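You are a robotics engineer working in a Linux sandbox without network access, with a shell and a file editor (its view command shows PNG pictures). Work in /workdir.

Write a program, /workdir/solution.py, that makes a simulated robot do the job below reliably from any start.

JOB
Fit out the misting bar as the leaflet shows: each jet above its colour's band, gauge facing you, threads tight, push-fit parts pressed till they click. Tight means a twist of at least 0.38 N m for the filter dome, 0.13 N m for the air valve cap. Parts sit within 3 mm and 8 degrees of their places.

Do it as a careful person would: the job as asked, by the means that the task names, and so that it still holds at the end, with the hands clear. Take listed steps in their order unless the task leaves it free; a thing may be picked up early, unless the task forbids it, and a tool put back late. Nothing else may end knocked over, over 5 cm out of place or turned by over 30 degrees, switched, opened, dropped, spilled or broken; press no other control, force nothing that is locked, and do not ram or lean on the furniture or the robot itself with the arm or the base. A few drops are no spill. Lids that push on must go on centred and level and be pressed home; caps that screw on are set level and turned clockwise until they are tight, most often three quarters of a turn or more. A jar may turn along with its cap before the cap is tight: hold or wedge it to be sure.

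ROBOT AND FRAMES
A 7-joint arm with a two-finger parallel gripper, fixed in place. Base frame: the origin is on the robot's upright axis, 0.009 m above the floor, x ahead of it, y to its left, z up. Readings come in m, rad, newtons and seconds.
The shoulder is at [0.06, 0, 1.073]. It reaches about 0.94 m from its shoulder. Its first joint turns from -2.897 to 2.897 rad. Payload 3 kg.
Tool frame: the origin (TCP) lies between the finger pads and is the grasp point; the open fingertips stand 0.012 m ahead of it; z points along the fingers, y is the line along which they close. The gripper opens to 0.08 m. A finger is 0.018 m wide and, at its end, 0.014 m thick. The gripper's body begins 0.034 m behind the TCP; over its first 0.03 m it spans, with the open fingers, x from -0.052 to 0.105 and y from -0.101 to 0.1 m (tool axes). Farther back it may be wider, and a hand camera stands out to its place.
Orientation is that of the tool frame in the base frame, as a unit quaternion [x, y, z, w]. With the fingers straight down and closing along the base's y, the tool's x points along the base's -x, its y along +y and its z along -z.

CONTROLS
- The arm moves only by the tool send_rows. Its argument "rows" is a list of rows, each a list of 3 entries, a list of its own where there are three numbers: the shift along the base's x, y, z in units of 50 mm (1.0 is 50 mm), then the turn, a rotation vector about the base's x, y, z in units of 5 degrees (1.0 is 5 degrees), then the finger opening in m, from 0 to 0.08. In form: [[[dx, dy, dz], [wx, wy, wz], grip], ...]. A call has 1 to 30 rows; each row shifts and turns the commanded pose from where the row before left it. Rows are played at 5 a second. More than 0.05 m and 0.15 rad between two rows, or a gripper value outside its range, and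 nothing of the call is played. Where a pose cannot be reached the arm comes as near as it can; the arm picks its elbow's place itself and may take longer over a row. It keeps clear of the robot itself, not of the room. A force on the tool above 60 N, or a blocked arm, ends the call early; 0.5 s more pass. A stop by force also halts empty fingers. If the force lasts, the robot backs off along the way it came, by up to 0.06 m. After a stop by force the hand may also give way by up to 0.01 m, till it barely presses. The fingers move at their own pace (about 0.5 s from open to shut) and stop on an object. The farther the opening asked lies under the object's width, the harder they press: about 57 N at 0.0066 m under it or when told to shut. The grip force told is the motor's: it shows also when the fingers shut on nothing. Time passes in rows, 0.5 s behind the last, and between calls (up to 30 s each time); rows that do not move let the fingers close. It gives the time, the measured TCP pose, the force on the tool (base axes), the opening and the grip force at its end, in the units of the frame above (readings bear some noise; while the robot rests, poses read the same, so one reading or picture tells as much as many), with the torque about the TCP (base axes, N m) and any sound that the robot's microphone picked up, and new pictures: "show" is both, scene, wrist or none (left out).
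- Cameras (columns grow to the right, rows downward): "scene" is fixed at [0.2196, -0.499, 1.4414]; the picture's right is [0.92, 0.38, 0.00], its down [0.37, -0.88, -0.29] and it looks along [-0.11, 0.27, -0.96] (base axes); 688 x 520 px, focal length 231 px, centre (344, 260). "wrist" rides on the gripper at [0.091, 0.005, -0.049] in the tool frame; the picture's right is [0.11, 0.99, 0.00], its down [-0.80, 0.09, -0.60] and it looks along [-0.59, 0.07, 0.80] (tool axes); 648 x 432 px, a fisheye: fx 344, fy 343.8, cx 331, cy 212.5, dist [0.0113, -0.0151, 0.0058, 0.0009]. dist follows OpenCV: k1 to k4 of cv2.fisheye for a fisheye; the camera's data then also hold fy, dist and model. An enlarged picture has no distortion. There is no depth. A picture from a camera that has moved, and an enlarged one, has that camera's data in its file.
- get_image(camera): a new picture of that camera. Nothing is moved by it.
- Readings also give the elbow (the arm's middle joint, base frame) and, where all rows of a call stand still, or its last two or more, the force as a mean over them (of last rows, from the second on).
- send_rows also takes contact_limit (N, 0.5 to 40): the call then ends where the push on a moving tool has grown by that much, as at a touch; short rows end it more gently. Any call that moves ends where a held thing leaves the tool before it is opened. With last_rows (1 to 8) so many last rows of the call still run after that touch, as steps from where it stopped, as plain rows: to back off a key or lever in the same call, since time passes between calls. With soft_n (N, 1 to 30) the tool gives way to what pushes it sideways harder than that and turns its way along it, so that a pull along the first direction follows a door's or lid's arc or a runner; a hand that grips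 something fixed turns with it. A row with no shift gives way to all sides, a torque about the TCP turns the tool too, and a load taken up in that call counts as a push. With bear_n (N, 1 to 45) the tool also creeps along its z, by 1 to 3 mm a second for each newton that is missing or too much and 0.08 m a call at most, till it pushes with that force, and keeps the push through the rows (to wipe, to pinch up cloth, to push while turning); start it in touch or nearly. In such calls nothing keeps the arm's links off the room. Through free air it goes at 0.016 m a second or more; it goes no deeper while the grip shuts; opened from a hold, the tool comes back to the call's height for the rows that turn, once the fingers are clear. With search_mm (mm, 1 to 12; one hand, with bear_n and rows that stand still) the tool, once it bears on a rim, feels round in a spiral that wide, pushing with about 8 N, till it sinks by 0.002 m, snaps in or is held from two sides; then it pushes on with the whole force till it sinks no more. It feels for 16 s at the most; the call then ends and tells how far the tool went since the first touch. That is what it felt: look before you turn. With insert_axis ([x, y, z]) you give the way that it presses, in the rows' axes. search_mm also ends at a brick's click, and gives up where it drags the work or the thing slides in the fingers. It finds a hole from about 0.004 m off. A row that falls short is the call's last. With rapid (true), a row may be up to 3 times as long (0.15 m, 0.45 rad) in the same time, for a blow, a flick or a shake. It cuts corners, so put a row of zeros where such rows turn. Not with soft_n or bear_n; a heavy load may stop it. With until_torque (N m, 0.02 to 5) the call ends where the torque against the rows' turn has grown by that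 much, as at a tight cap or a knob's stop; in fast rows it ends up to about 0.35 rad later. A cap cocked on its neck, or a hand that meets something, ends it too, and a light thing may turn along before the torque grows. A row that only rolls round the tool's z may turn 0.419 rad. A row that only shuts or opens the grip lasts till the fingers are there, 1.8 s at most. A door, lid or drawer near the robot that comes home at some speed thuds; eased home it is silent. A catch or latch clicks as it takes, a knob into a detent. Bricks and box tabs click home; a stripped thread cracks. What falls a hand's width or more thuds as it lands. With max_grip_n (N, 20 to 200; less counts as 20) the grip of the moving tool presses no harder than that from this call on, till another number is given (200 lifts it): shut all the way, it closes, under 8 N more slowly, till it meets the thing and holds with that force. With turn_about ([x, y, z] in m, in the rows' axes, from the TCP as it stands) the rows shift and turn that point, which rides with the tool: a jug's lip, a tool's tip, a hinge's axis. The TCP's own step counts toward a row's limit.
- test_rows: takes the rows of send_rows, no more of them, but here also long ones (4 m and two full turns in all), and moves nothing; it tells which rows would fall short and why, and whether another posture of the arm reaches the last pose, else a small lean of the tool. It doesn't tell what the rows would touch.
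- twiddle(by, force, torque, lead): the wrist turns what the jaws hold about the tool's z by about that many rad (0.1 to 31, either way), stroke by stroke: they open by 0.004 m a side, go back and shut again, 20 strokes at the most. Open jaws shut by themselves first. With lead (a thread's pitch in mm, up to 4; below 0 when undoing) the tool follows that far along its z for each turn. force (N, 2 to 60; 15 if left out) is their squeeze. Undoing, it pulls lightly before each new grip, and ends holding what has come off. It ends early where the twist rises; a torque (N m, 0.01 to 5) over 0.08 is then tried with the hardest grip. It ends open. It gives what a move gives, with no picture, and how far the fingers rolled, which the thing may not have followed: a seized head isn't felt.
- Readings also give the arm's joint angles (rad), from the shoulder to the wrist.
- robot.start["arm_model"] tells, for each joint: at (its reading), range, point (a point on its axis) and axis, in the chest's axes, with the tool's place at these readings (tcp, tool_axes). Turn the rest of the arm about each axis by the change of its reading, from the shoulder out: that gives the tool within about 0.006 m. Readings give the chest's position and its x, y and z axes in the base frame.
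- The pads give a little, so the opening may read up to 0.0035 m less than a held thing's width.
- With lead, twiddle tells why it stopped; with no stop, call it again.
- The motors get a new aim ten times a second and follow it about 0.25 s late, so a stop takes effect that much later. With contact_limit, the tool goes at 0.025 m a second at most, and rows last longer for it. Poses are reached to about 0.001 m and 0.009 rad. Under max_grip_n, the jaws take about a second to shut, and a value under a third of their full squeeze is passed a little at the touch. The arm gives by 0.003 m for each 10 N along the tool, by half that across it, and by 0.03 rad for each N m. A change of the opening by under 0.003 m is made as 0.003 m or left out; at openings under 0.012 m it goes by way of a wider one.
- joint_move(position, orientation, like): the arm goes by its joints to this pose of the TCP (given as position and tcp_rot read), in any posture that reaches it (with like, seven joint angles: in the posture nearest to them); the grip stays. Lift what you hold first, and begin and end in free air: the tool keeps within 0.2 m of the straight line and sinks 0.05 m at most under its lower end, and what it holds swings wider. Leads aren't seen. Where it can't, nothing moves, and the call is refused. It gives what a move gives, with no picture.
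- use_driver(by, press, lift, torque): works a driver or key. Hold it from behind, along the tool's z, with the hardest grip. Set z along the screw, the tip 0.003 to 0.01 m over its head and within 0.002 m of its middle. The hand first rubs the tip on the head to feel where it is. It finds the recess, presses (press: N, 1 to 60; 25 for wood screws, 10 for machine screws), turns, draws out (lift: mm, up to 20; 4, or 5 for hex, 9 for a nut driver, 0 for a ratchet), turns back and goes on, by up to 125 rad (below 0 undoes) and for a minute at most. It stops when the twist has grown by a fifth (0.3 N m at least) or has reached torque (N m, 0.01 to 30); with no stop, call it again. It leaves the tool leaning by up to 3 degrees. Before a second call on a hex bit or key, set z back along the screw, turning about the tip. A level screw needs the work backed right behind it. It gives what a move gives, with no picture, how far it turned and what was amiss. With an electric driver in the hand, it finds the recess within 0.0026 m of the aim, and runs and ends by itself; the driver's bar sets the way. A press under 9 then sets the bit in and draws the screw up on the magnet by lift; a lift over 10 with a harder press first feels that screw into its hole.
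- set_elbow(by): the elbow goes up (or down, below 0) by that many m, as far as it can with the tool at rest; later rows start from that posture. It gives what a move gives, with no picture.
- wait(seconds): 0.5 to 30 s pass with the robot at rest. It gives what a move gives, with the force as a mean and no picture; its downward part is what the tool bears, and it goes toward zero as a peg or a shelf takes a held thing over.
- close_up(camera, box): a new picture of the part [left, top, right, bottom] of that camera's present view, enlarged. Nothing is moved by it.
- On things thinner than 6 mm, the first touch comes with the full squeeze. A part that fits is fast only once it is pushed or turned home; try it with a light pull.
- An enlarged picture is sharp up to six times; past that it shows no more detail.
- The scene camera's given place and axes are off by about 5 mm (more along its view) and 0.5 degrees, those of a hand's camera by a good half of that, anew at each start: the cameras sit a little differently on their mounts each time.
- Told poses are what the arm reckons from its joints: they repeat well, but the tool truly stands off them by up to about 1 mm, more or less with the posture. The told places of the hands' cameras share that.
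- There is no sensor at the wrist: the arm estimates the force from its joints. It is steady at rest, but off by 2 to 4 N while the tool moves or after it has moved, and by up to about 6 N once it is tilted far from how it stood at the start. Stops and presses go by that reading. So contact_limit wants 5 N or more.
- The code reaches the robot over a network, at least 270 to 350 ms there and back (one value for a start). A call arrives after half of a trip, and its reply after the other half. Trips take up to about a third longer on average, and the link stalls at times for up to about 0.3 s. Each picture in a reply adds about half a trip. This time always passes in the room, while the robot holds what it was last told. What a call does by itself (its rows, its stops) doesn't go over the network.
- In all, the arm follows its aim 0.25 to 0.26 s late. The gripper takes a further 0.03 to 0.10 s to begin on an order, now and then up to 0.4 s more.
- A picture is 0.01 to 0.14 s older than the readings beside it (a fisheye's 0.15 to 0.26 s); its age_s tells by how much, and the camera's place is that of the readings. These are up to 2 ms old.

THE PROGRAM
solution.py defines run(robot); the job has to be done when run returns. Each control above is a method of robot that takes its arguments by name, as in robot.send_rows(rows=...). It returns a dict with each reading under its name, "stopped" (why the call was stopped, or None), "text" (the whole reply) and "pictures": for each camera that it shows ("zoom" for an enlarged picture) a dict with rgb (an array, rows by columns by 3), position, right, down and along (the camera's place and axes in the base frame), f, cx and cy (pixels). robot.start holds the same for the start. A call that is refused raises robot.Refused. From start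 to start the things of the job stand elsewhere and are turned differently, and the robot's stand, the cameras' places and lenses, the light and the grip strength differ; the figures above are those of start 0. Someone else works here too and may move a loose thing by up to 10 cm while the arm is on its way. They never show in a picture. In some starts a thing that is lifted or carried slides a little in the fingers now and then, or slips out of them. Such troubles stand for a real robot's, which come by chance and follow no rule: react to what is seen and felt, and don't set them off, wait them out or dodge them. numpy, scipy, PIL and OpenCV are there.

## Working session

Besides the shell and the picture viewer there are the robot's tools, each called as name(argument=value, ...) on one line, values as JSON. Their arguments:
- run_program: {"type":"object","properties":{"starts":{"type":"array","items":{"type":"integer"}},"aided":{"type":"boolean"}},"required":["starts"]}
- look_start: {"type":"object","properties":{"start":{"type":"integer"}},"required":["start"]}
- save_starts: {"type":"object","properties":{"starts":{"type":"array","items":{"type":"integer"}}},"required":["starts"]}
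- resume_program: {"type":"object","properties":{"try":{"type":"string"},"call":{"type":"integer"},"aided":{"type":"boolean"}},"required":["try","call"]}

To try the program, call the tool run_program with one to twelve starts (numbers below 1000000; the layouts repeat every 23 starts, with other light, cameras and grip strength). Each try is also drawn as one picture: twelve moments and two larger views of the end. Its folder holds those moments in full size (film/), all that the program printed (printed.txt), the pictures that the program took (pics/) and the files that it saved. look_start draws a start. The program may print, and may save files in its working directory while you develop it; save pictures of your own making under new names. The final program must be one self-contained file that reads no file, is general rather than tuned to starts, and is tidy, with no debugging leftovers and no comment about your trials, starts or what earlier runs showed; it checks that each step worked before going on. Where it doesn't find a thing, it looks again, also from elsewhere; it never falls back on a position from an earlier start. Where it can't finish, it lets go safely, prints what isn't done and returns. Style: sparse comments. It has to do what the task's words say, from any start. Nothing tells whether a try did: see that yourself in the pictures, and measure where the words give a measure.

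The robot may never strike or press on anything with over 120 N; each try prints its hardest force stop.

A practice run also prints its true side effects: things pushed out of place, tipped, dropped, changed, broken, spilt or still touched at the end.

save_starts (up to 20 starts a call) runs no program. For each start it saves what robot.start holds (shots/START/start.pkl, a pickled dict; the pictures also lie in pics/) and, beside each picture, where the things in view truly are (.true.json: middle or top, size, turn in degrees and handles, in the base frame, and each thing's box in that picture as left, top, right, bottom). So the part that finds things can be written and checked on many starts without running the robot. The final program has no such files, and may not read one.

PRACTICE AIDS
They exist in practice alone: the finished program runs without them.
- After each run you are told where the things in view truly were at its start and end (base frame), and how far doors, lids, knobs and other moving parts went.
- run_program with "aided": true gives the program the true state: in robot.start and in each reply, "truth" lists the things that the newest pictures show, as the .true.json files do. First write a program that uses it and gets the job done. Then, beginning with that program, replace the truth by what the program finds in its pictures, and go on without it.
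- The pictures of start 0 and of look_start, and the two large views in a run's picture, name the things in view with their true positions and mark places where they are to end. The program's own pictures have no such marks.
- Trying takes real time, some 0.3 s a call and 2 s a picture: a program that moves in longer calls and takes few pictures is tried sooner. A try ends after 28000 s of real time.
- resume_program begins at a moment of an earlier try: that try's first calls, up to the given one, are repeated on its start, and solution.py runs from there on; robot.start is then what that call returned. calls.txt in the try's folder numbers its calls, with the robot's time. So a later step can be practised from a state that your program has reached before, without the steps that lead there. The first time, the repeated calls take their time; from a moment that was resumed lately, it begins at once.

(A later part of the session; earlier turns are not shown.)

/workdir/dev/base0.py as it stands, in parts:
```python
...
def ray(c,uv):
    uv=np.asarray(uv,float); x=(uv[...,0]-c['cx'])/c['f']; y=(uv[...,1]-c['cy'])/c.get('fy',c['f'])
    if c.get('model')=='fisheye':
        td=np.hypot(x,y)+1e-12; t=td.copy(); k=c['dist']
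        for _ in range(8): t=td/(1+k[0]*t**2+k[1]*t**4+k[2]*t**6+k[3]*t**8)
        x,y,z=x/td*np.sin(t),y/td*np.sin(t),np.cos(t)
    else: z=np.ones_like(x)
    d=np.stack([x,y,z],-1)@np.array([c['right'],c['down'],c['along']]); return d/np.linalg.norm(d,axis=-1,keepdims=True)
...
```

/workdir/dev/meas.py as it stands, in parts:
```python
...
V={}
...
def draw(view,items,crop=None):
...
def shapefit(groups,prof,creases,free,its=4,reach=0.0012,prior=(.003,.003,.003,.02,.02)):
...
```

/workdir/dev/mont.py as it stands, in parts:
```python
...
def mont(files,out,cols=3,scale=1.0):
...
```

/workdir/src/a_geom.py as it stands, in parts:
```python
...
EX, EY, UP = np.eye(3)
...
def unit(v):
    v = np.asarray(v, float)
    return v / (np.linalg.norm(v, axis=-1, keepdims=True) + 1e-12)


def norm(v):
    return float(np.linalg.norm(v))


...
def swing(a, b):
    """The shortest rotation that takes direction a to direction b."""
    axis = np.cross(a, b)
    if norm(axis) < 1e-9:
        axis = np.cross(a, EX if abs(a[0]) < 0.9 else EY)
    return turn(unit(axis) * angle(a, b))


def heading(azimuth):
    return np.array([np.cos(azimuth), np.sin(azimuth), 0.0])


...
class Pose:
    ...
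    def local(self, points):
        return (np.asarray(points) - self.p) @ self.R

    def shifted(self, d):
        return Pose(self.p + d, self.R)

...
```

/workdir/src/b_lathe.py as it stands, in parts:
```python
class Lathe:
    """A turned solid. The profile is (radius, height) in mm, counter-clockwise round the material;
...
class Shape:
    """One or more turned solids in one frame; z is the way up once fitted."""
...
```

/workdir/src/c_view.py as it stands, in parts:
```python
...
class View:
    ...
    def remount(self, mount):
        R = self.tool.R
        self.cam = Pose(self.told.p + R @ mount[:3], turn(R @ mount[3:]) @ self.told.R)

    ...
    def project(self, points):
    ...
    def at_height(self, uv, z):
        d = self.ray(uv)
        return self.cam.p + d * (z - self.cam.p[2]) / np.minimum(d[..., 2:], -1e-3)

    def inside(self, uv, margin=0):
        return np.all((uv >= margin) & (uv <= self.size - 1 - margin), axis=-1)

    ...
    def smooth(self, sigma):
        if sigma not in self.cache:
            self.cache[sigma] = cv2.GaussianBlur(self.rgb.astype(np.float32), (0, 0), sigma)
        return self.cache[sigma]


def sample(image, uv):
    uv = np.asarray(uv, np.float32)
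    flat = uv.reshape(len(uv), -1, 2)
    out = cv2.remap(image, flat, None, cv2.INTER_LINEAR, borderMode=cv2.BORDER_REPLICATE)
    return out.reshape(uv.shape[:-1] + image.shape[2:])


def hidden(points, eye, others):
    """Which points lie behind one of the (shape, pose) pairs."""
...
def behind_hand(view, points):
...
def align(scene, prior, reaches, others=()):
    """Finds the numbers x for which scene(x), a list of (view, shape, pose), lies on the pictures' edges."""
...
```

View /tmp/m.png

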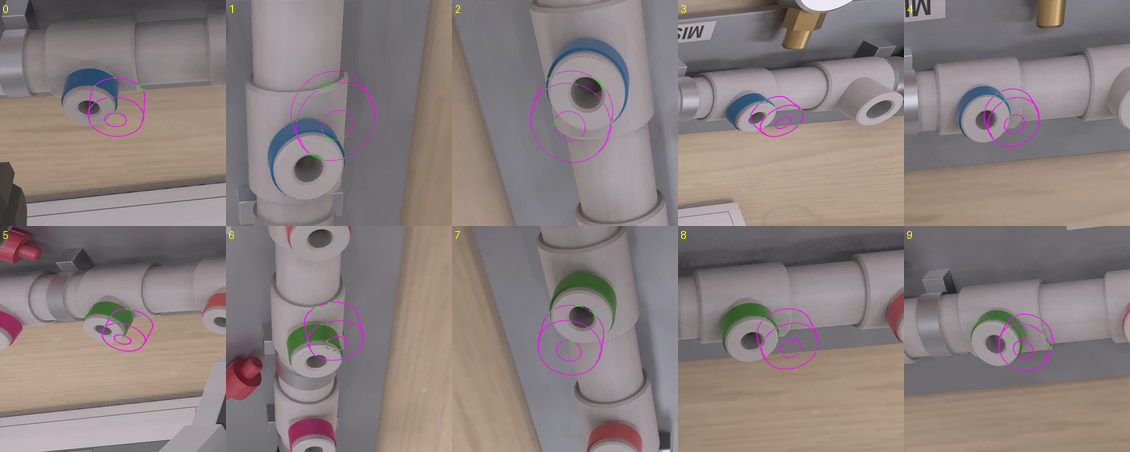

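```bash
cd /workdir; cat >> src/c_view.py <<'E'
class Hunt:
    """Slides a shape's edges over a coarse crop of a view, up to radius (m) from a point."""

    def __init__(self, view, shape, point, radius, tint=None, others=()):
        self.view, self.shape, self.others = view, shape, others
        pixel = view.pixel(point)
        self.cell = max(min(shape.reach / 24, shape.radius / 9), pixel)
        self.k = self.cell / pixel
        self.slide = int(radius / self.cell) + 1
        half = self.slide + int(1.9 * shape.reach / self.cell) + 4
        self.size = 2 * half + 1
        self.corner = view.project(point) - half * self.k
        uv = self.corner + np.stack(np.meshgrid(*[np.arange(self.size)] * 2), -1) * self.k
        rgb = sample(view.smooth(0.8 if self.k < 2.5 else 1.5 if self.k < 5 else 3.0), uv)
        seen = view.inside(uv, self.k).astype(np.float32)
        gy, gx = np.gradient(rgb, axis=(0, 1))
        ty, tx = np.gradient(tint(rgb).astype(np.float32)) if tint else (0 * seen, 0 * seen)
        level = rgb.mean(2) + 25
        turns = np.arange(16) * np.pi / 8
        slopes = []
        for a in turns[:8]:
            d = gx * np.float32(np.cos(a)) + gy * np.float32(np.sin(a))
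            grey = d.mean(2, keepdims=True)
            slopes.append(np.sqrt(grey[..., 0] ** 2 + 2 * ((d - grey) ** 2).sum(2)) / level)
        edges = [np.maximum(slopes[i] - 1.5 * slopes[i - 4], 0) / (slopes[i] + 0.035) * seen for i in range(8)] * 2
        steps = [np.clip(-2.2 * (tx * np.cos(a) + ty * np.sin(a)), -0.3, 1) * seen for a in turns]
        outlines = [(e + s) / 2 for e, s in zip(edges, steps)] if tint else edges
        self.maps = [cv2.GaussianBlur(m.astype(np.float32), (0, 0), 0.6) for m in edges + outlines]

    def best(self, pose):
        """The best score of the shape turned like pose, and the pixel of its middle there."""
        view, width = self.view, 2 * self.slide + 1
        P, T, N, outline = self.shape.edges(pose.local(view.cam.p), 1.6 * self.cell)
        uv = view.project(pose(P))
        n = (view.project(pose(P + 1e-5 * T)) - uv)[:, ::-1] * [1, -1]
        n *= np.sign(((view.project(pose(P + 1e-5 * N)) - uv) * n).sum(1) + 1e-18)[:, None]
        index = np.round(np.arctan2(n[:, 1], n[:, 0]) * 8 / np.pi).astype(int) % 16 + 16 * outline
        at = np.round((uv - self.corner) / self.k).astype(int) - self.slide
        keep = ((at >= 0) & (at + width <= self.size)).all(1)
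        keep &= ~behind_hand(view, pose(P)) & ~hidden(pose(P), view.cam.p, self.others)
        total = np.zeros((width, width), np.float32)
        for (u, v), i in zip(at[keep], index[keep]):
            total += self.maps[i][v:v + width, u:u + width]
        _, score, _, spot = cv2.minMaxLoc(total)
        return (score / max(keep.sum(), 0.5 * len(keep)),
                view.project(pose(self.shape.middle)) + (np.array(spot) - self.slide) * self.k)


E
cat > dev/meas1.py <<'E'
from meas import *
import time
PORT=[(0,-12),(10.4,-12),(10.4,-2.5),(10,-2.5),(10,-0.8),(9.2,0),(4.5,0),(4,-0.5),(4,-10),(0,-10)]
GP=[(0,-10),(10.5,-10),(10.5,-0.8),(9.7,0),(6,0),(5.5,-0.5),(5.5,-9),(0,-9)]
port=Shape(Lathe(PORT,[2,7])); gp=Shape(Lathe(GP,[5]))
P0={'gport':[0.2385,0.7354,0.79],'p0':[0.2933,0.7026,0.79],'p1':[0.3477,0.6701,0.79],'p2':[0.4026,0.6376,0.79],'p3':[0.4573,0.6051,0.79]}
def single(v,sh,po,rad=0.02):
    t=time.time();s,uv=Hunt(v,sh,po(sh.middle),rad).best(po); po=po.shifted(v.at_height(uv,po(sh.middle)[2])-po(sh.middle)); t1=time.time()
    x=align(lambda x:[(v,sh,po.shifted(x))],[.01]*3,[.002,.0012,.0007]); po=po.shifted(x)
    return po,s
G={}
for n in P0:
    sh=gp if n=='gport' else port
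    G[n]=[[[v],single(v,sh,Pose(P0[n]))[0]] for v in V[n]]
g=sum([G[n] for n in P0 if n!='gport'],[])
PORT=shapefit(g,PORT,[2,7],[[(0,1),(1,1)],[(1,0),(2,0)],[(2,1),(3,1)],[(7,0),(8,0)]],prior=(.003,.003,.003,1e-5,1e-5));print(PORT.round(2).tolist())
GP=shapefit(G['gport'],GP,[5],[[(5,0),(6,0)]],prior=(.003,.003,.003,1e-5,1e-5));print(GP.round(2).tolist())
port=Shape(Lathe(PORT,[2,7])); gp=Shape(Lathe(GP,[5]))
from scipy.optimize import least_squares
obs=[(i,v[0],v[0].project(p.p),norm(p.p-v[0].cam.p)) for i,n in enumerate(P0) for v,p in G[n]]
def res(x):
    r=[]
    for i,v,uv,d in obs:
        v.remount(x[:6]); P=x[6+3*i:][:3]; r+=list((v.project(P)-uv)*v.pixel(P)*1e3)
    return np.array(r+list(x[:3]/.003*.3)+list(x[3:6]/.005*.3))
o=least_squares(res,np.r_[np.zeros(6),np.ravel(list(P0.values()))]); print(o.x[:6],res(o.x).std(),res(o.x).round(2)); P=o.x[6:].reshape(-1,3); print(P,np.linalg.norm(np.diff(P,axis=0),axis=1))
print([round(norm(P[i]-v.cam.p)/d,4) for i,v,uv,d in obs])
pickle.dump((o.x[:6],P),open('dev/cal7.pkl','wb'))
mont([draw(v,[(gp if i==0 else port,Pose(P[i]))],280) for i,v,_,_ in obs[:10]],'/tmp/m.png',5,1)
E
cd /workdir; PYTHONPATH=dev python3 dev/meas1.py
```

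```text
Traceback (most recent call last):
  File "/workdir/dev/meas1.py", line 1, in <module>
    from meas import *
  File "/workdir/dev/meas.py", line 2, in <module>
    exec(open('src/a_geom.py').read()+open('src/b_lathe.py').read()+open('src/c_view.py').read())
    ~~~~^^^^^^^^^^^^^^^^^^^^^^^^^^^^^^^^^^^^^^^^^^^^^^^^^^^^^^^^^^^^^^^^^^^^^^^^^^^^^^^^^^^^^^^^^
  File "<string>", line 2, in <module>
ModuleNotFoundError: No module named 'cv2'
```

View /tmp/m.png

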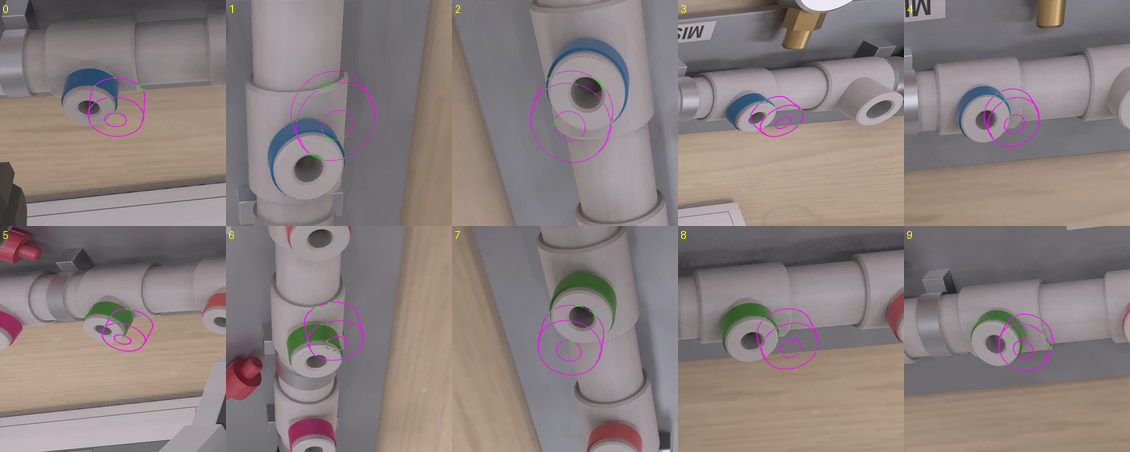

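```bash
cd /workdir; rm /tmp/m.png; python3 dev/meas1.py
```

```text
[[0.0, -10.75], [10.6, -10.75], [10.6, -2.18], [10.0, -2.18], [10.0, -0.8], [9.2, 0.0], [4.5, 0.0], [4.07, -0.5], [4.07, -10.0], [0.0, -10.0]]
[[0.0, -10.0], [10.5, -10.0], [10.5, -0.8], [9.7, 0.0], [6.0, 0.0], [5.62, -0.5], [5.62, -9.0], [0.0, -9.0]]
[ 0.0036  0.0007 -0.0001  0.0015  0.0064 -0.0006] 0.12394229016470111 [-0.06 -0.06 -0.01  0.06  0.01  0.03 -0.03 -0.11  0.18  0.15 -0.1   0.05  0.09 -0.19 -0.01  0.05 -0.1  -0.11  0.12 -0.06 -0.02  0.23 -0.05 -0.15 -0.07  0.1  -0.12 -0.09  0.09 -0.07 -0.03  0.1   0.05
 -0.16 -0.05  0.16 -0.08 -0.15 -0.05  0.14  0.12  0.22  0.08 -0.16  0.06  0.09  0.36  0.07 -0.01  0.09  0.39 -0.04]
[[0.2437 0.726  0.7848]
 [0.2994 0.6929 0.7827]
 [0.3552 0.6596 0.7827]
 [0.4108 0.6263 0.7828]
 [0.4665 0.5931 0.7828]] [0.0649 0.0649 0.0648 0.0648]
[1.0569, 1.056, 1.0523, 1.0134, 1.0114, 1.0132, 1.0115, 1.0136, 1.0141, 1.0135, 1.0101, 1.0117, 1.0126, 1.0135, 1.014, 1.0123, 1.0108, 1.0109, 1.0133, 1.0121, 1.0096, 1.0123, 1.0094]
```

View /tmp/m.png

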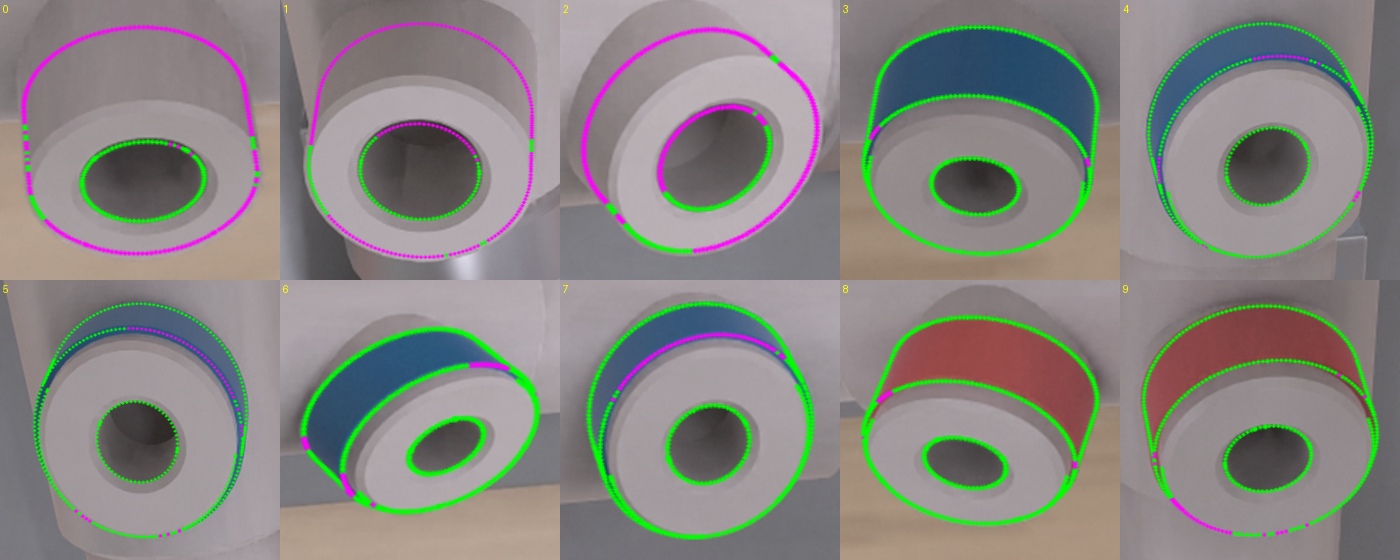

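```bash
cd /workdir; cat > dev/meas2.py <<'E'
from meas import *
cal,P=pickle.load(open('dev/cal7.pkl','rb'))
for vs in V.values():
    for v in vs: v.remount(cal)
ZT=0.7328; u=unit(P[4]-P[1]); ims=[]
def init(v,sh,poses,rad=0.012):
    h=Hunt(v,sh,poses[0](sh.middle),rad); r=[(h.best(p),p) for p in poses]; (s,uv),po=max(r,key=lambda a:a[0][0])
    return po.shifted(v.at_height(uv,po(sh.middle)[2])-po(sh.middle))
def R(*i): return [(k,0) for k in i]
def H(*i): return [(k,1) for k in i]
def do(name,prof,cr,free,c,lying=False,vi=0,show=(0,1),hunt=True,reach=.0025):
    sh=Shape(Lathe(prof,cr)); vs=V[name]
    if lying: poses=[Pose(np.array(c)-heading(a)*sh.middle[2],swing(UP,heading(a))) for a in np.arange(36)*np.pi/18]
    else: poses=[Pose(c)]
    g=[[vs,init(vs[vi],sh,poses) if hunt else poses[0]]]
    prof=shapefit(g,prof,cr,free,7,reach,(.003,.003,.003)+((.05,.05) if lying else (1e-5,1e-5)))
    sh=Shape(Lathe(prof,cr));print(name,(prof/.998).round(2).tolist(),g[0][1].p,g[0][1](sh.middle),g[0][1].axis,'along',((g[0][1].p-P[1])@u/.998).round(4),np.cross(u,g[0][1].p-P[1])[2].round(4))
    for i in show: ims.append(draw(vs[i],[(sh,g[0][1])],300))
do('p1',[(0,-10.9),(10.7,-10.9),(10.7,-2.2),(10,-2.2),(10,-1),(9,0),(4.9,0),(4.1,-0.8),(4.1,-10),(0,-10)],[3,7],[H(0,1),R(1,2),H(2,3),R(3,4),R(7,8),H(7)],P[2],hunt=False,reach=.001,show=(0,))
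do('gport',[(0,-10),(11,-10),(11,-1),(10,0),(6.6,0),(5.8,-0.8),(5.8,-9),(0,-9)],[5],[R(1,2),R(5,6),H(5)],P[0],hunt=False,reach=.001,show=(1,))
do('head',[(0,-45),(27,-45),(27,-13),(26,-12),(21,-12),(21,-1.5),(19.5,0),(16,0),(14.5,-1.5),(14.5,-12),(0,-12)],[8],[R(1,2),H(2,3,4),R(4,5,6),R(7,8,9)],P[0]-u*.07+[0,0,.008])
do('valve',[(0,-35),(14.5,-35),(14.5,-1),(13.5,0),(12,0),(11,-1),(11,-30),(0,-30)],[5],[R(1,2,3),R(4,5,6)],P[4]+u*.06+[0,0,.03])
do('jet',[(0,0),(3,0),(3.75,.8),(3.75,8),(8.2,8),(8.2,20),(6,23),(2.75,23),(2.75,30),(2,31),(0,31)],[],[R(1,2,3),H(3,4),R(4,5),H(5),R(6),H(6,7),R(7,8,9),H(8,9,10)],[0.4,0.368,0.741],True)
do('jet2',[(0,0),(3,0),(3.75,.8),(3.75,8),(8.2,8),(8.2,20),(6,23),(2.75,23),(2.75,30),(2,31),(0,31)],[],[R(1,2,3),H(3,4),R(4,5),H(5),R(6),H(6,7),R(7,8,9),H(8,9,10)],[0.439,0.383,0.741],True)
do('spreader',[(0,0),(7,0),(7,13),(10.5,17),(10.5,18.3),(0,18.3)],[4],[R(1,2),H(2),H(3),R(3,4),H(4,5)],[0.292,0.405,ZT])
do('cap',[(0,0),(18.5,0),(18.5,19),(15,25),(2.7,25),(2.7,22),(0,22)],[4],[R(1,2),H(2),R(3),H(3,4,5,6),R(4,5)],[0.514,0.323,ZT])
do('dome',[(21.5,0),(25.5,0),(25.5,13),(23.5,16),(23,52),(17,65),(0,65),(0,61),(16,61),(21.5,13)],[0],[R(0,9),R(1,2),H(2),R(3),H(3),R(4),H(4),R(5),H(5,6)],[0.206,0.485,0.758],True,reach=.003)
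do('ring',[(21.5,0),(26.5,0),(26.5,4),(21.5,4)],[],[R(0,3),R(1,2),H(2,3)],[-0.002,0.678,0.758],reach=.0015)
do('cartridge',[(11,0),(14,0),(14,60),(11,60)],[3],[R(0,3),R(1,2),H(2,3)],[0.057,0.758,ZT],reach=.0015)
do('float',[(0,0),(8,0),(10,2),(10,34),(8,36),(0,36)],[],[R(2,3),H(3,4,5)],[0.233,0.578,ZT])
do('riser',[(0,10),(7,10),(7,13),(5.5,14),(5.5,64),(8,67),(8,78),(7,79),(4.8,79),(4,78.2),(4,69),(0,69)],[9],[H(0,1),R(1,2),H(2),H(3),R(3,4),H(4),H(5),R(5,6,7),R(8,9,10)],[0.365,0.556,0.738])
do('gauge',[(0,0),(22,0),(22,20),(20,22),(0,22)],[2,3],[R(1,2),H(2),R(3),H(3,4)],[0.235,0.652,0.735])
mont(ims,'/tmp/m.png',6,1)
mont([v.rgb for v in V['fingers']],'/tmp/m2.png',3,.8)
E
python3 dev/meas2.py
```

```text
p1 [[0.0, -11.3], [10.78, -11.3], [10.78, -3.21], [10.02, -3.21], [10.02, -1.0], [9.02, 0.0], [4.91, 0.0], [4.14, -1.05], [4.14, -10.02], [0.0, -10.02]] [0.3552 0.6596 0.7831] [0.3552 0.6596 0.7775] [-0. -0.  1.] along 0.065 -0.0
gport [[0.0, -10.02], [11.0, -10.02], [11.0, -1.0], [10.02, 0.0], [6.61, 0.0], [5.93, -1.03], [5.93, -9.02], [0.0, -9.02]] [0.2437 0.7261 0.7851] [0.2437 0.7261 0.7801] [-0. -0.  1.] along -0.065 -0.0001
head [[0.0, -45.09], [27.8, -45.09], [27.8, -13.67], [26.05, -12.67], [22.17, -12.67], [22.17, -1.5], [20.67, 0.0], [17.52, 0.0], [16.02, -1.5], [16.02, -12.02], [0.0, -12.02]] [0.1848 0.7684 0.7927] [0.1848 0.7684 0.7702] [-0.  0.  1.] along -0.1375 0.0061
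valve [[0.0, -35.07], [14.98, -35.07], [14.98, -1.0], [13.98, 0.0], [11.91, 0.0], [10.91, -1.0], [10.91, -30.06], [0.0, -30.06]] [0.5221 0.5597 0.8053] [0.5221 0.5597 0.7878] [-0.  0.  1.] along 0.26 -0.0001
jet [[0.0, 0.0], [3.17, 0.0], [3.92, 0.8], [3.92, 9.92], [8.48, 9.92], [8.48, 21.25], [6.52, 23.47], [2.89, 23.47], [2.89, 30.82], [2.14, 31.82], [0.0, 31.82]] [0.3999 0.3789 0.7393] [0.3973 0.3633 0.7405] [-0.1624 -0.9835  0.0791] along 0.2477 -0.218
jet2 [[0.0, 0.0], [2.65, 0.0], [3.4, 0.8], [3.4, 10.62], [8.33, 10.62], [8.33, 19.59], [8.28, 21.98], [2.84, 21.98], [2.84, 30.48], [2.09, 31.48], [0.0, 31.48]] [0.4312 0.3955 0.7369] [0.4374 0.3812 0.7387] [ 0.3928 -0.9118  0.1195] along 0.2661 -0.1877
spreader [[0.0, 0.0], [7.32, 0.0], [7.32, 14.78], [10.49, 17.47], [10.49, 17.44], [0.0, 17.44]] [0.293  0.4055 0.7271] [0.293  0.4055 0.7358] [-0.  0.  1.] along 0.1421 -0.25
cap [[0.0, 0.0], [18.45, 0.0], [18.45, 19.48], [14.71, 24.35], [2.87, 24.35], [2.87, 21.35], [0.0, 21.35]] [0.5128 0.3211 0.7299] [0.5128 0.3211 0.7421] [-0. -0.  1.] along 0.3745 -0.2097
dome [[22.44, 0.0], [25.28, 0.0], [25.28, 14.42], [24.3, 16.96], [23.55, 51.18], [18.84, 62.88], [0.0, 62.88], [0.0, 61.12], [16.03, 61.12], [22.44, 13.03]] [0.1779 0.4678 0.7545] [0.2053 0.4831 0.7542] [ 0.8725  0.4885 -0.0101] along 0.0111 -0.2555
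ring [[21.63, 0.0], [25.69, 0.0], [25.69, 3.27], [21.63, 3.27]] [-0.0004  0.6734  0.7562] [-0.0004  0.6734  0.7578] [-0.  0.  1.] along -0.2479 -0.1705
cartridge [[11.31, 0.0], [13.69, 0.0], [13.69, 57.26], [11.31, 57.26]] [0.0577 0.7492 0.7354] [0.0577 0.7492 0.764 ] [-0. -0.  1.] along -0.2369 -0.0756
float [[0.0, 0.0], [8.02, 0.0], [9.89, 2.0], [9.89, 33.57], [8.02, 35.58], [0.0, 35.58]] [0.2335 0.5765 0.7288] [0.2335 0.5765 0.7465] [-0. -0.  1.] along 0.003 -0.1337
riser [[0.0, 10.66], [5.76, 10.66], [5.76, 13.95], [5.45, 14.03], [5.45, 63.64], [7.54, 66.95], [7.54, 78.16], [6.54, 79.16], [4.66, 79.16], [3.86, 78.36], [3.86, 69.14], [0.0, 69.14]] [0.3603 0.5459 0.7376] [0.3603 0.5459 0.7824] [-0.  0.  1.] along 0.1278 -0.095
gauge [[0.0, 0.0], [21.45, 0.0], [21.45, 18.75], [20.57, 22.71], [0.0, 22.71]] [0.2349 0.651  0.7307] [0.2349 0.651  0.7421] [-0. -0.  1.] along -0.034 -0.069
```

View /tmp/m.png

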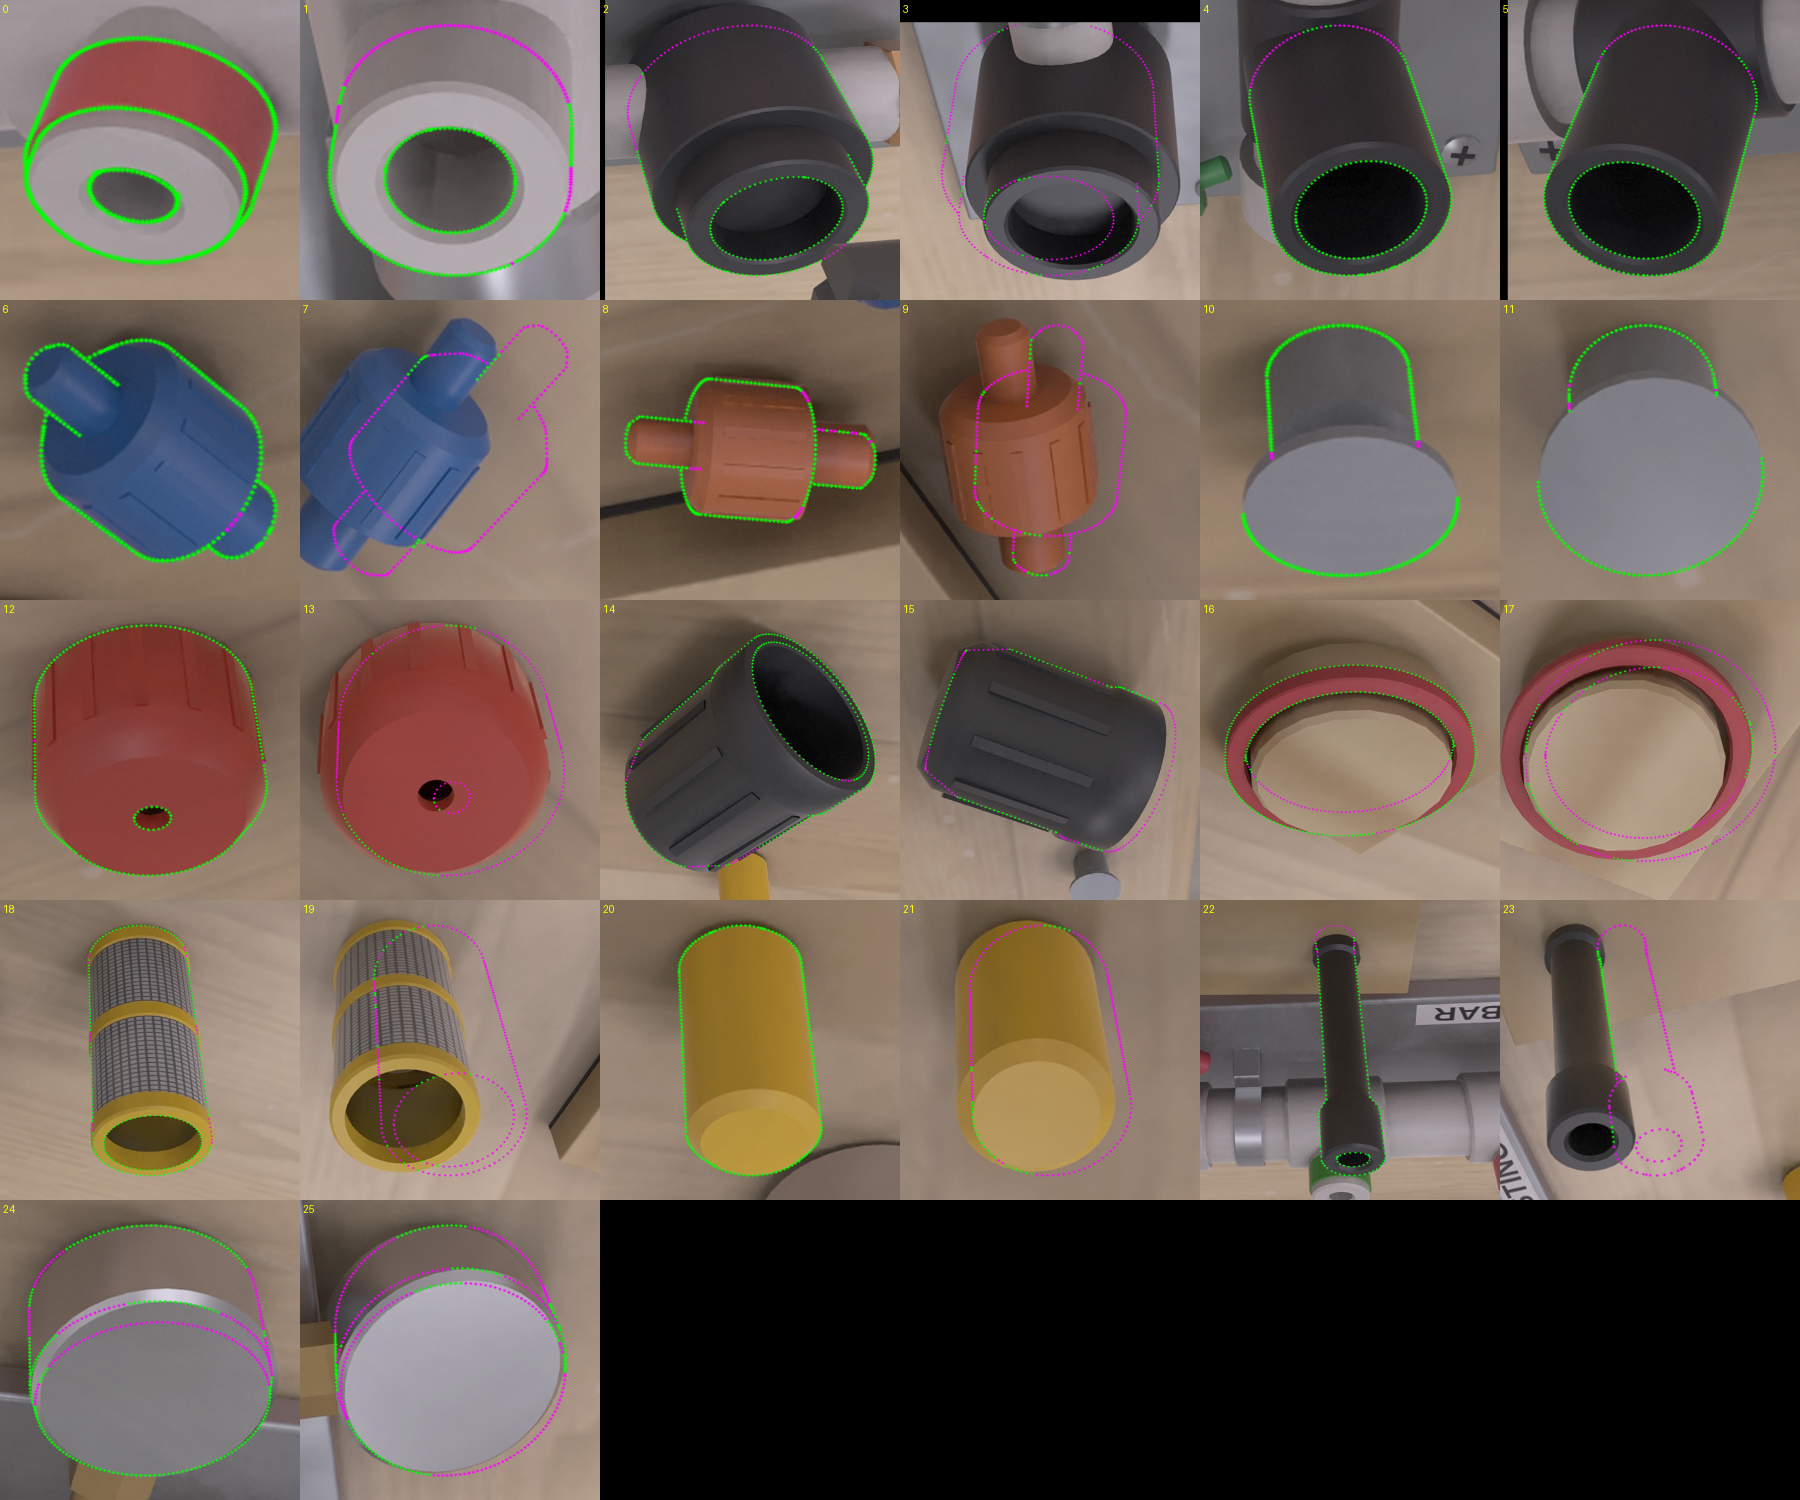

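View /tmp/m2.png

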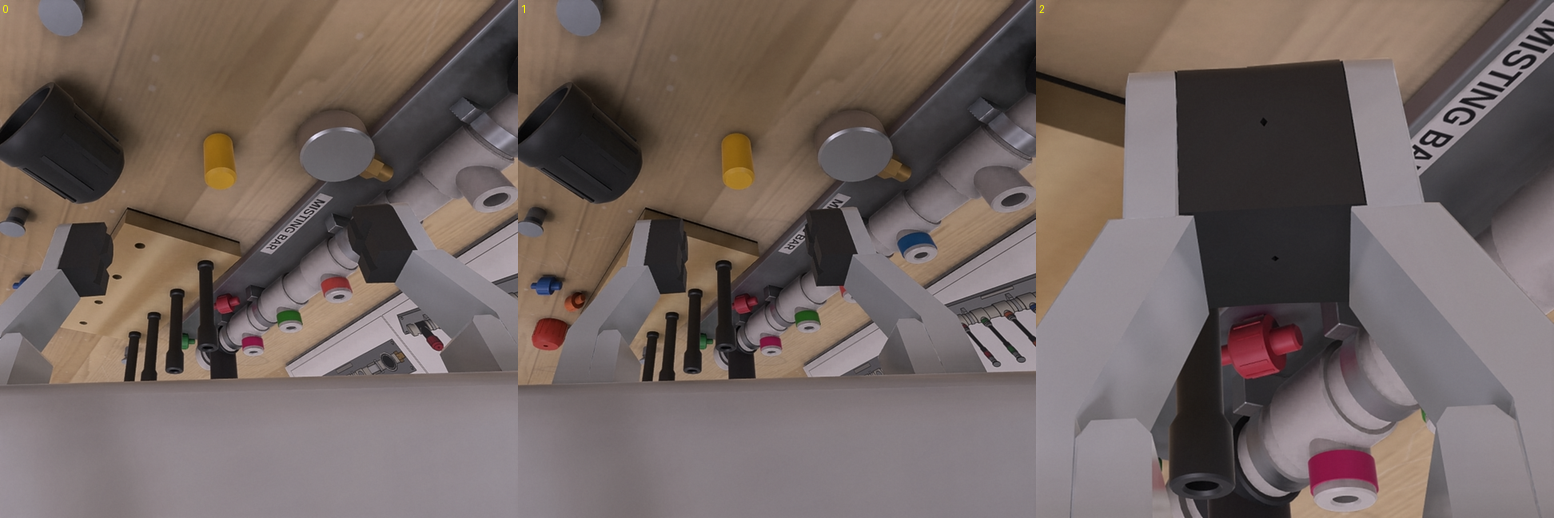

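```bash
cd /workdir; python3 - <<'E'
s=open('dev/meas2.py').read()
s=s.replace("for vs in V.values():","cal[2]-=.0055; P[:,2]+=.0055\nfor vs in V.values():")
s=s.replace("def R(*i)","""def tri(vs,sh,poses):
    hs=[Hunt(v,sh,poses[0](sh.middle),.014) for v in vs]; r=[([h.best(p) for h in hs],p) for p in poses]; b,po=max(r,key=lambda a:sum(x[0] for x in a[0]))
    A=np.zeros((3,3));B=np.zeros(3)
    for v,(s,uv) in zip(vs,b):
        d=v.ray(uv); M=np.eye(3)-np.outer(d,d); A+=M; B+=M@v.cam.p
    return po.shifted(np.linalg.solve(A,B)-po(sh.middle))
def R(*i)""").replace("init(vs[vi],sh,poses)","tri(vs,sh,poses)").replace("reach=.0025","reach=.0016").replace("show=(0,1)","show=(1,2)").replace("po(sh.middle),g[0][1].axis","g[0][1].axis").replace(",300))",",240))")
s=s.replace("mont([v.rgb","""v=V['fingers'][2]
for uv in [(1175,70),(1342,60),(1179,214),(1365,205),(1208,308),(1350,302),(1127,73),(1395,60),(1108,221),(1440,203),(1075,432),(1140,420),(1446,407),(1510,408),(1262,122),(1275,258)]:
    d=v.ray((np.array(uv)-[1036,0])/.8)@v.tool.R; c=v.tool.local(v.cam.p); print(uv,((c+d*(0.009-c[0])/d[0])*1e3).round(1),((c+d*(-0.006-c[2])/d[2])*1e3).round(1))
mont([v.rgb""")
open('dev/meas2.py','w').write(s)
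E
python3 dev/meas2.py | tail -n +3
```

```text
head [[0.0, -45.09], [26.97, -45.09], [26.97, -13.38], [26.05, -12.38], [21.5, -12.38], [21.5, -1.5], [20.0, 0.0], [17.01, 0.0], [15.51, -1.5], [15.51, -12.02], [0.0, -12.02]] [0.1838 0.7619 0.8029] [0.1838 0.7619 0.7804] [0. 0. 1.] along -0.135 -0.0
valve [[0.0, -35.07], [14.98, -35.07], [14.98, -1.0], [13.98, 0.0], [11.91, 0.0], [10.91, -1.0], [10.91, -30.06], [0.0, -30.06]] [0.5221 0.5597 0.8108] [0.5221 0.5597 0.7933] [-0.  0.  1.] along 0.2599 -0.0001
jet [[0.0, 0.0], [3.21, 0.0], [3.96, 0.8], [3.96, 9.01], [8.65, 9.01], [8.65, 21.16], [7.1, 22.91], [2.99, 22.91], [2.99, 29.95], [2.24, 30.95], [0.0, 30.95]] [0.4034 0.3832 0.7409] [0.4016 0.3678 0.7409] [-0.1178 -0.993  -0.0027] along 0.2485 -0.2126
jet2 [[0.0, 0.0], [3.24, 0.0], [3.99, 0.8], [3.99, 8.9], [8.58, 8.9], [8.58, 21.29], [7.19, 22.79], [3.0, 22.79], [3.0, 29.84], [2.25, 30.84], [0.0, 30.84]] [0.4315 0.3962 0.7411] [0.4399 0.3834 0.7411] [ 0.5477 -0.8367  0.001 ] along 0.2659 -0.1869
spreader [[0.0, 0.0], [7.32, 0.0], [7.32, 14.79], [10.48, 17.42], [10.48, 17.4], [0.0, 17.4]] [0.293  0.4055 0.7326] [0.293  0.4055 0.7413] [-0.  0.  1.] along 0.1421 -0.25
cap [[0.0, 0.0], [19.03, 0.0], [19.03, 18.52], [14.86, 24.25], [2.92, 24.25], [2.92, 21.24], [0.0, 21.24]] [0.5148 0.3227 0.7334] [0.5148 0.3227 0.7455] [ 0. -0.  1.] along 0.3754 -0.2073
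dome [[21.78, 0.0], [26.05, 0.0], [26.05, 13.3], [24.44, 15.52], [23.44, 57.51], [18.89, 63.48], [0.0, 63.48], [0.0, 61.12], [16.03, 61.12], [21.78, 13.03]] [0.1787 0.4704 0.7577] [0.2064 0.4858 0.7574] [ 0.8734  0.4869 -0.012 ] along 0.0104 -0.2529
ring [[22.36, 0.0], [26.36, 0.0], [26.36, 3.53], [22.36, 3.53]] [-0.0009  0.6784  0.7578] [-0.0009  0.6784  0.7595] [-0. -0.  1.] along -0.251 -0.1664
cartridge [[11.89, 0.0], [14.5, 0.0], [14.5, 60.05], [11.89, 60.05]] [0.0578 0.7582 0.7327] [0.0578 0.7582 0.7627] [-0. -0.  1.] along -0.2415 -0.0678
float [[0.0, 0.0], [8.02, 0.0], [10.0, 2.0], [10.0, 33.92], [8.02, 35.93], [0.0, 35.93]] [0.2341 0.5783 0.7325] [0.2341 0.5783 0.7504] [-0. -0.  1.] along 0.0026 -0.1318
riser [[0.0, 11.09], [7.42, 11.09], [7.42, 15.23], [5.9, 14.03], [5.9, 62.77], [8.05, 66.18], [8.05, 78.16], [7.04, 79.16], [4.89, 79.16], [4.09, 78.36], [4.09, 69.14], [0.0, 69.14]] [0.366  0.5561 0.7375] [0.366  0.5561 0.7826] [-0. -0.  1.] along 0.1275 -0.0833
gauge [[0.0, 0.0], [21.08, 0.0], [21.08, 19.27], [20.98, 23.06], [0.0, 23.06]] [0.2352 0.6517 0.7351] [0.2352 0.6517 0.7466] [-0. -0.  1.] along -0.0342 -0.0683
(1175, 70) [ 9.  -8.4 10.6] [30.9 -6.7 -6. ]
(1342, 60) [ 9.   8.  10.5] [30.9  5.6 -6. ]
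(1179, 214) [ 9.  -8.3 -4.8] [11.1 -8.1 -6. ]
(1365, 205) [ 9.   7.9 -4.9] [11.   7.6 -6. ]
(1208, 308) [  9.   -6.1 -13.1] [-5.8 -6.8 -6. ]
(1350, 302) [  9.    5.4 -13.2] [-6.   6.6 -6. ]
(1127, 73) [  9.  -13.1  10.6] [ 31.  -10.3  -6. ]
(1395, 60) [ 9.  13.1 10.1] [30.5  9.4 -6. ]
(1108, 221) [  9.  -14.5  -5.1] [ 10.6 -14.3  -6. ]
(1440, 203) [ 9.  14.2 -5. ] [10.7 13.9 -6. ]
(1075, 432) [  9.  -16.5 -22. ] [-33.4 -23.8  -6. ]
(1140, 420) [  9.  -11.6 -21.4] [-30.8 -16.1  -6. ]
(1446, 407) [  9.   11.3 -21.3] [-30.7  17.2  -6. ]
(1510, 408) [  9.   15.9 -21.6] [-31.6  24.2  -6. ]
(1262, 122) [ 9.  -0.3  4. ] [23.8 -0.6 -6. ]
(1275, 258) [ 9.  -0.3 -9.2] [ 2.9 -0.2 -6. ]
```

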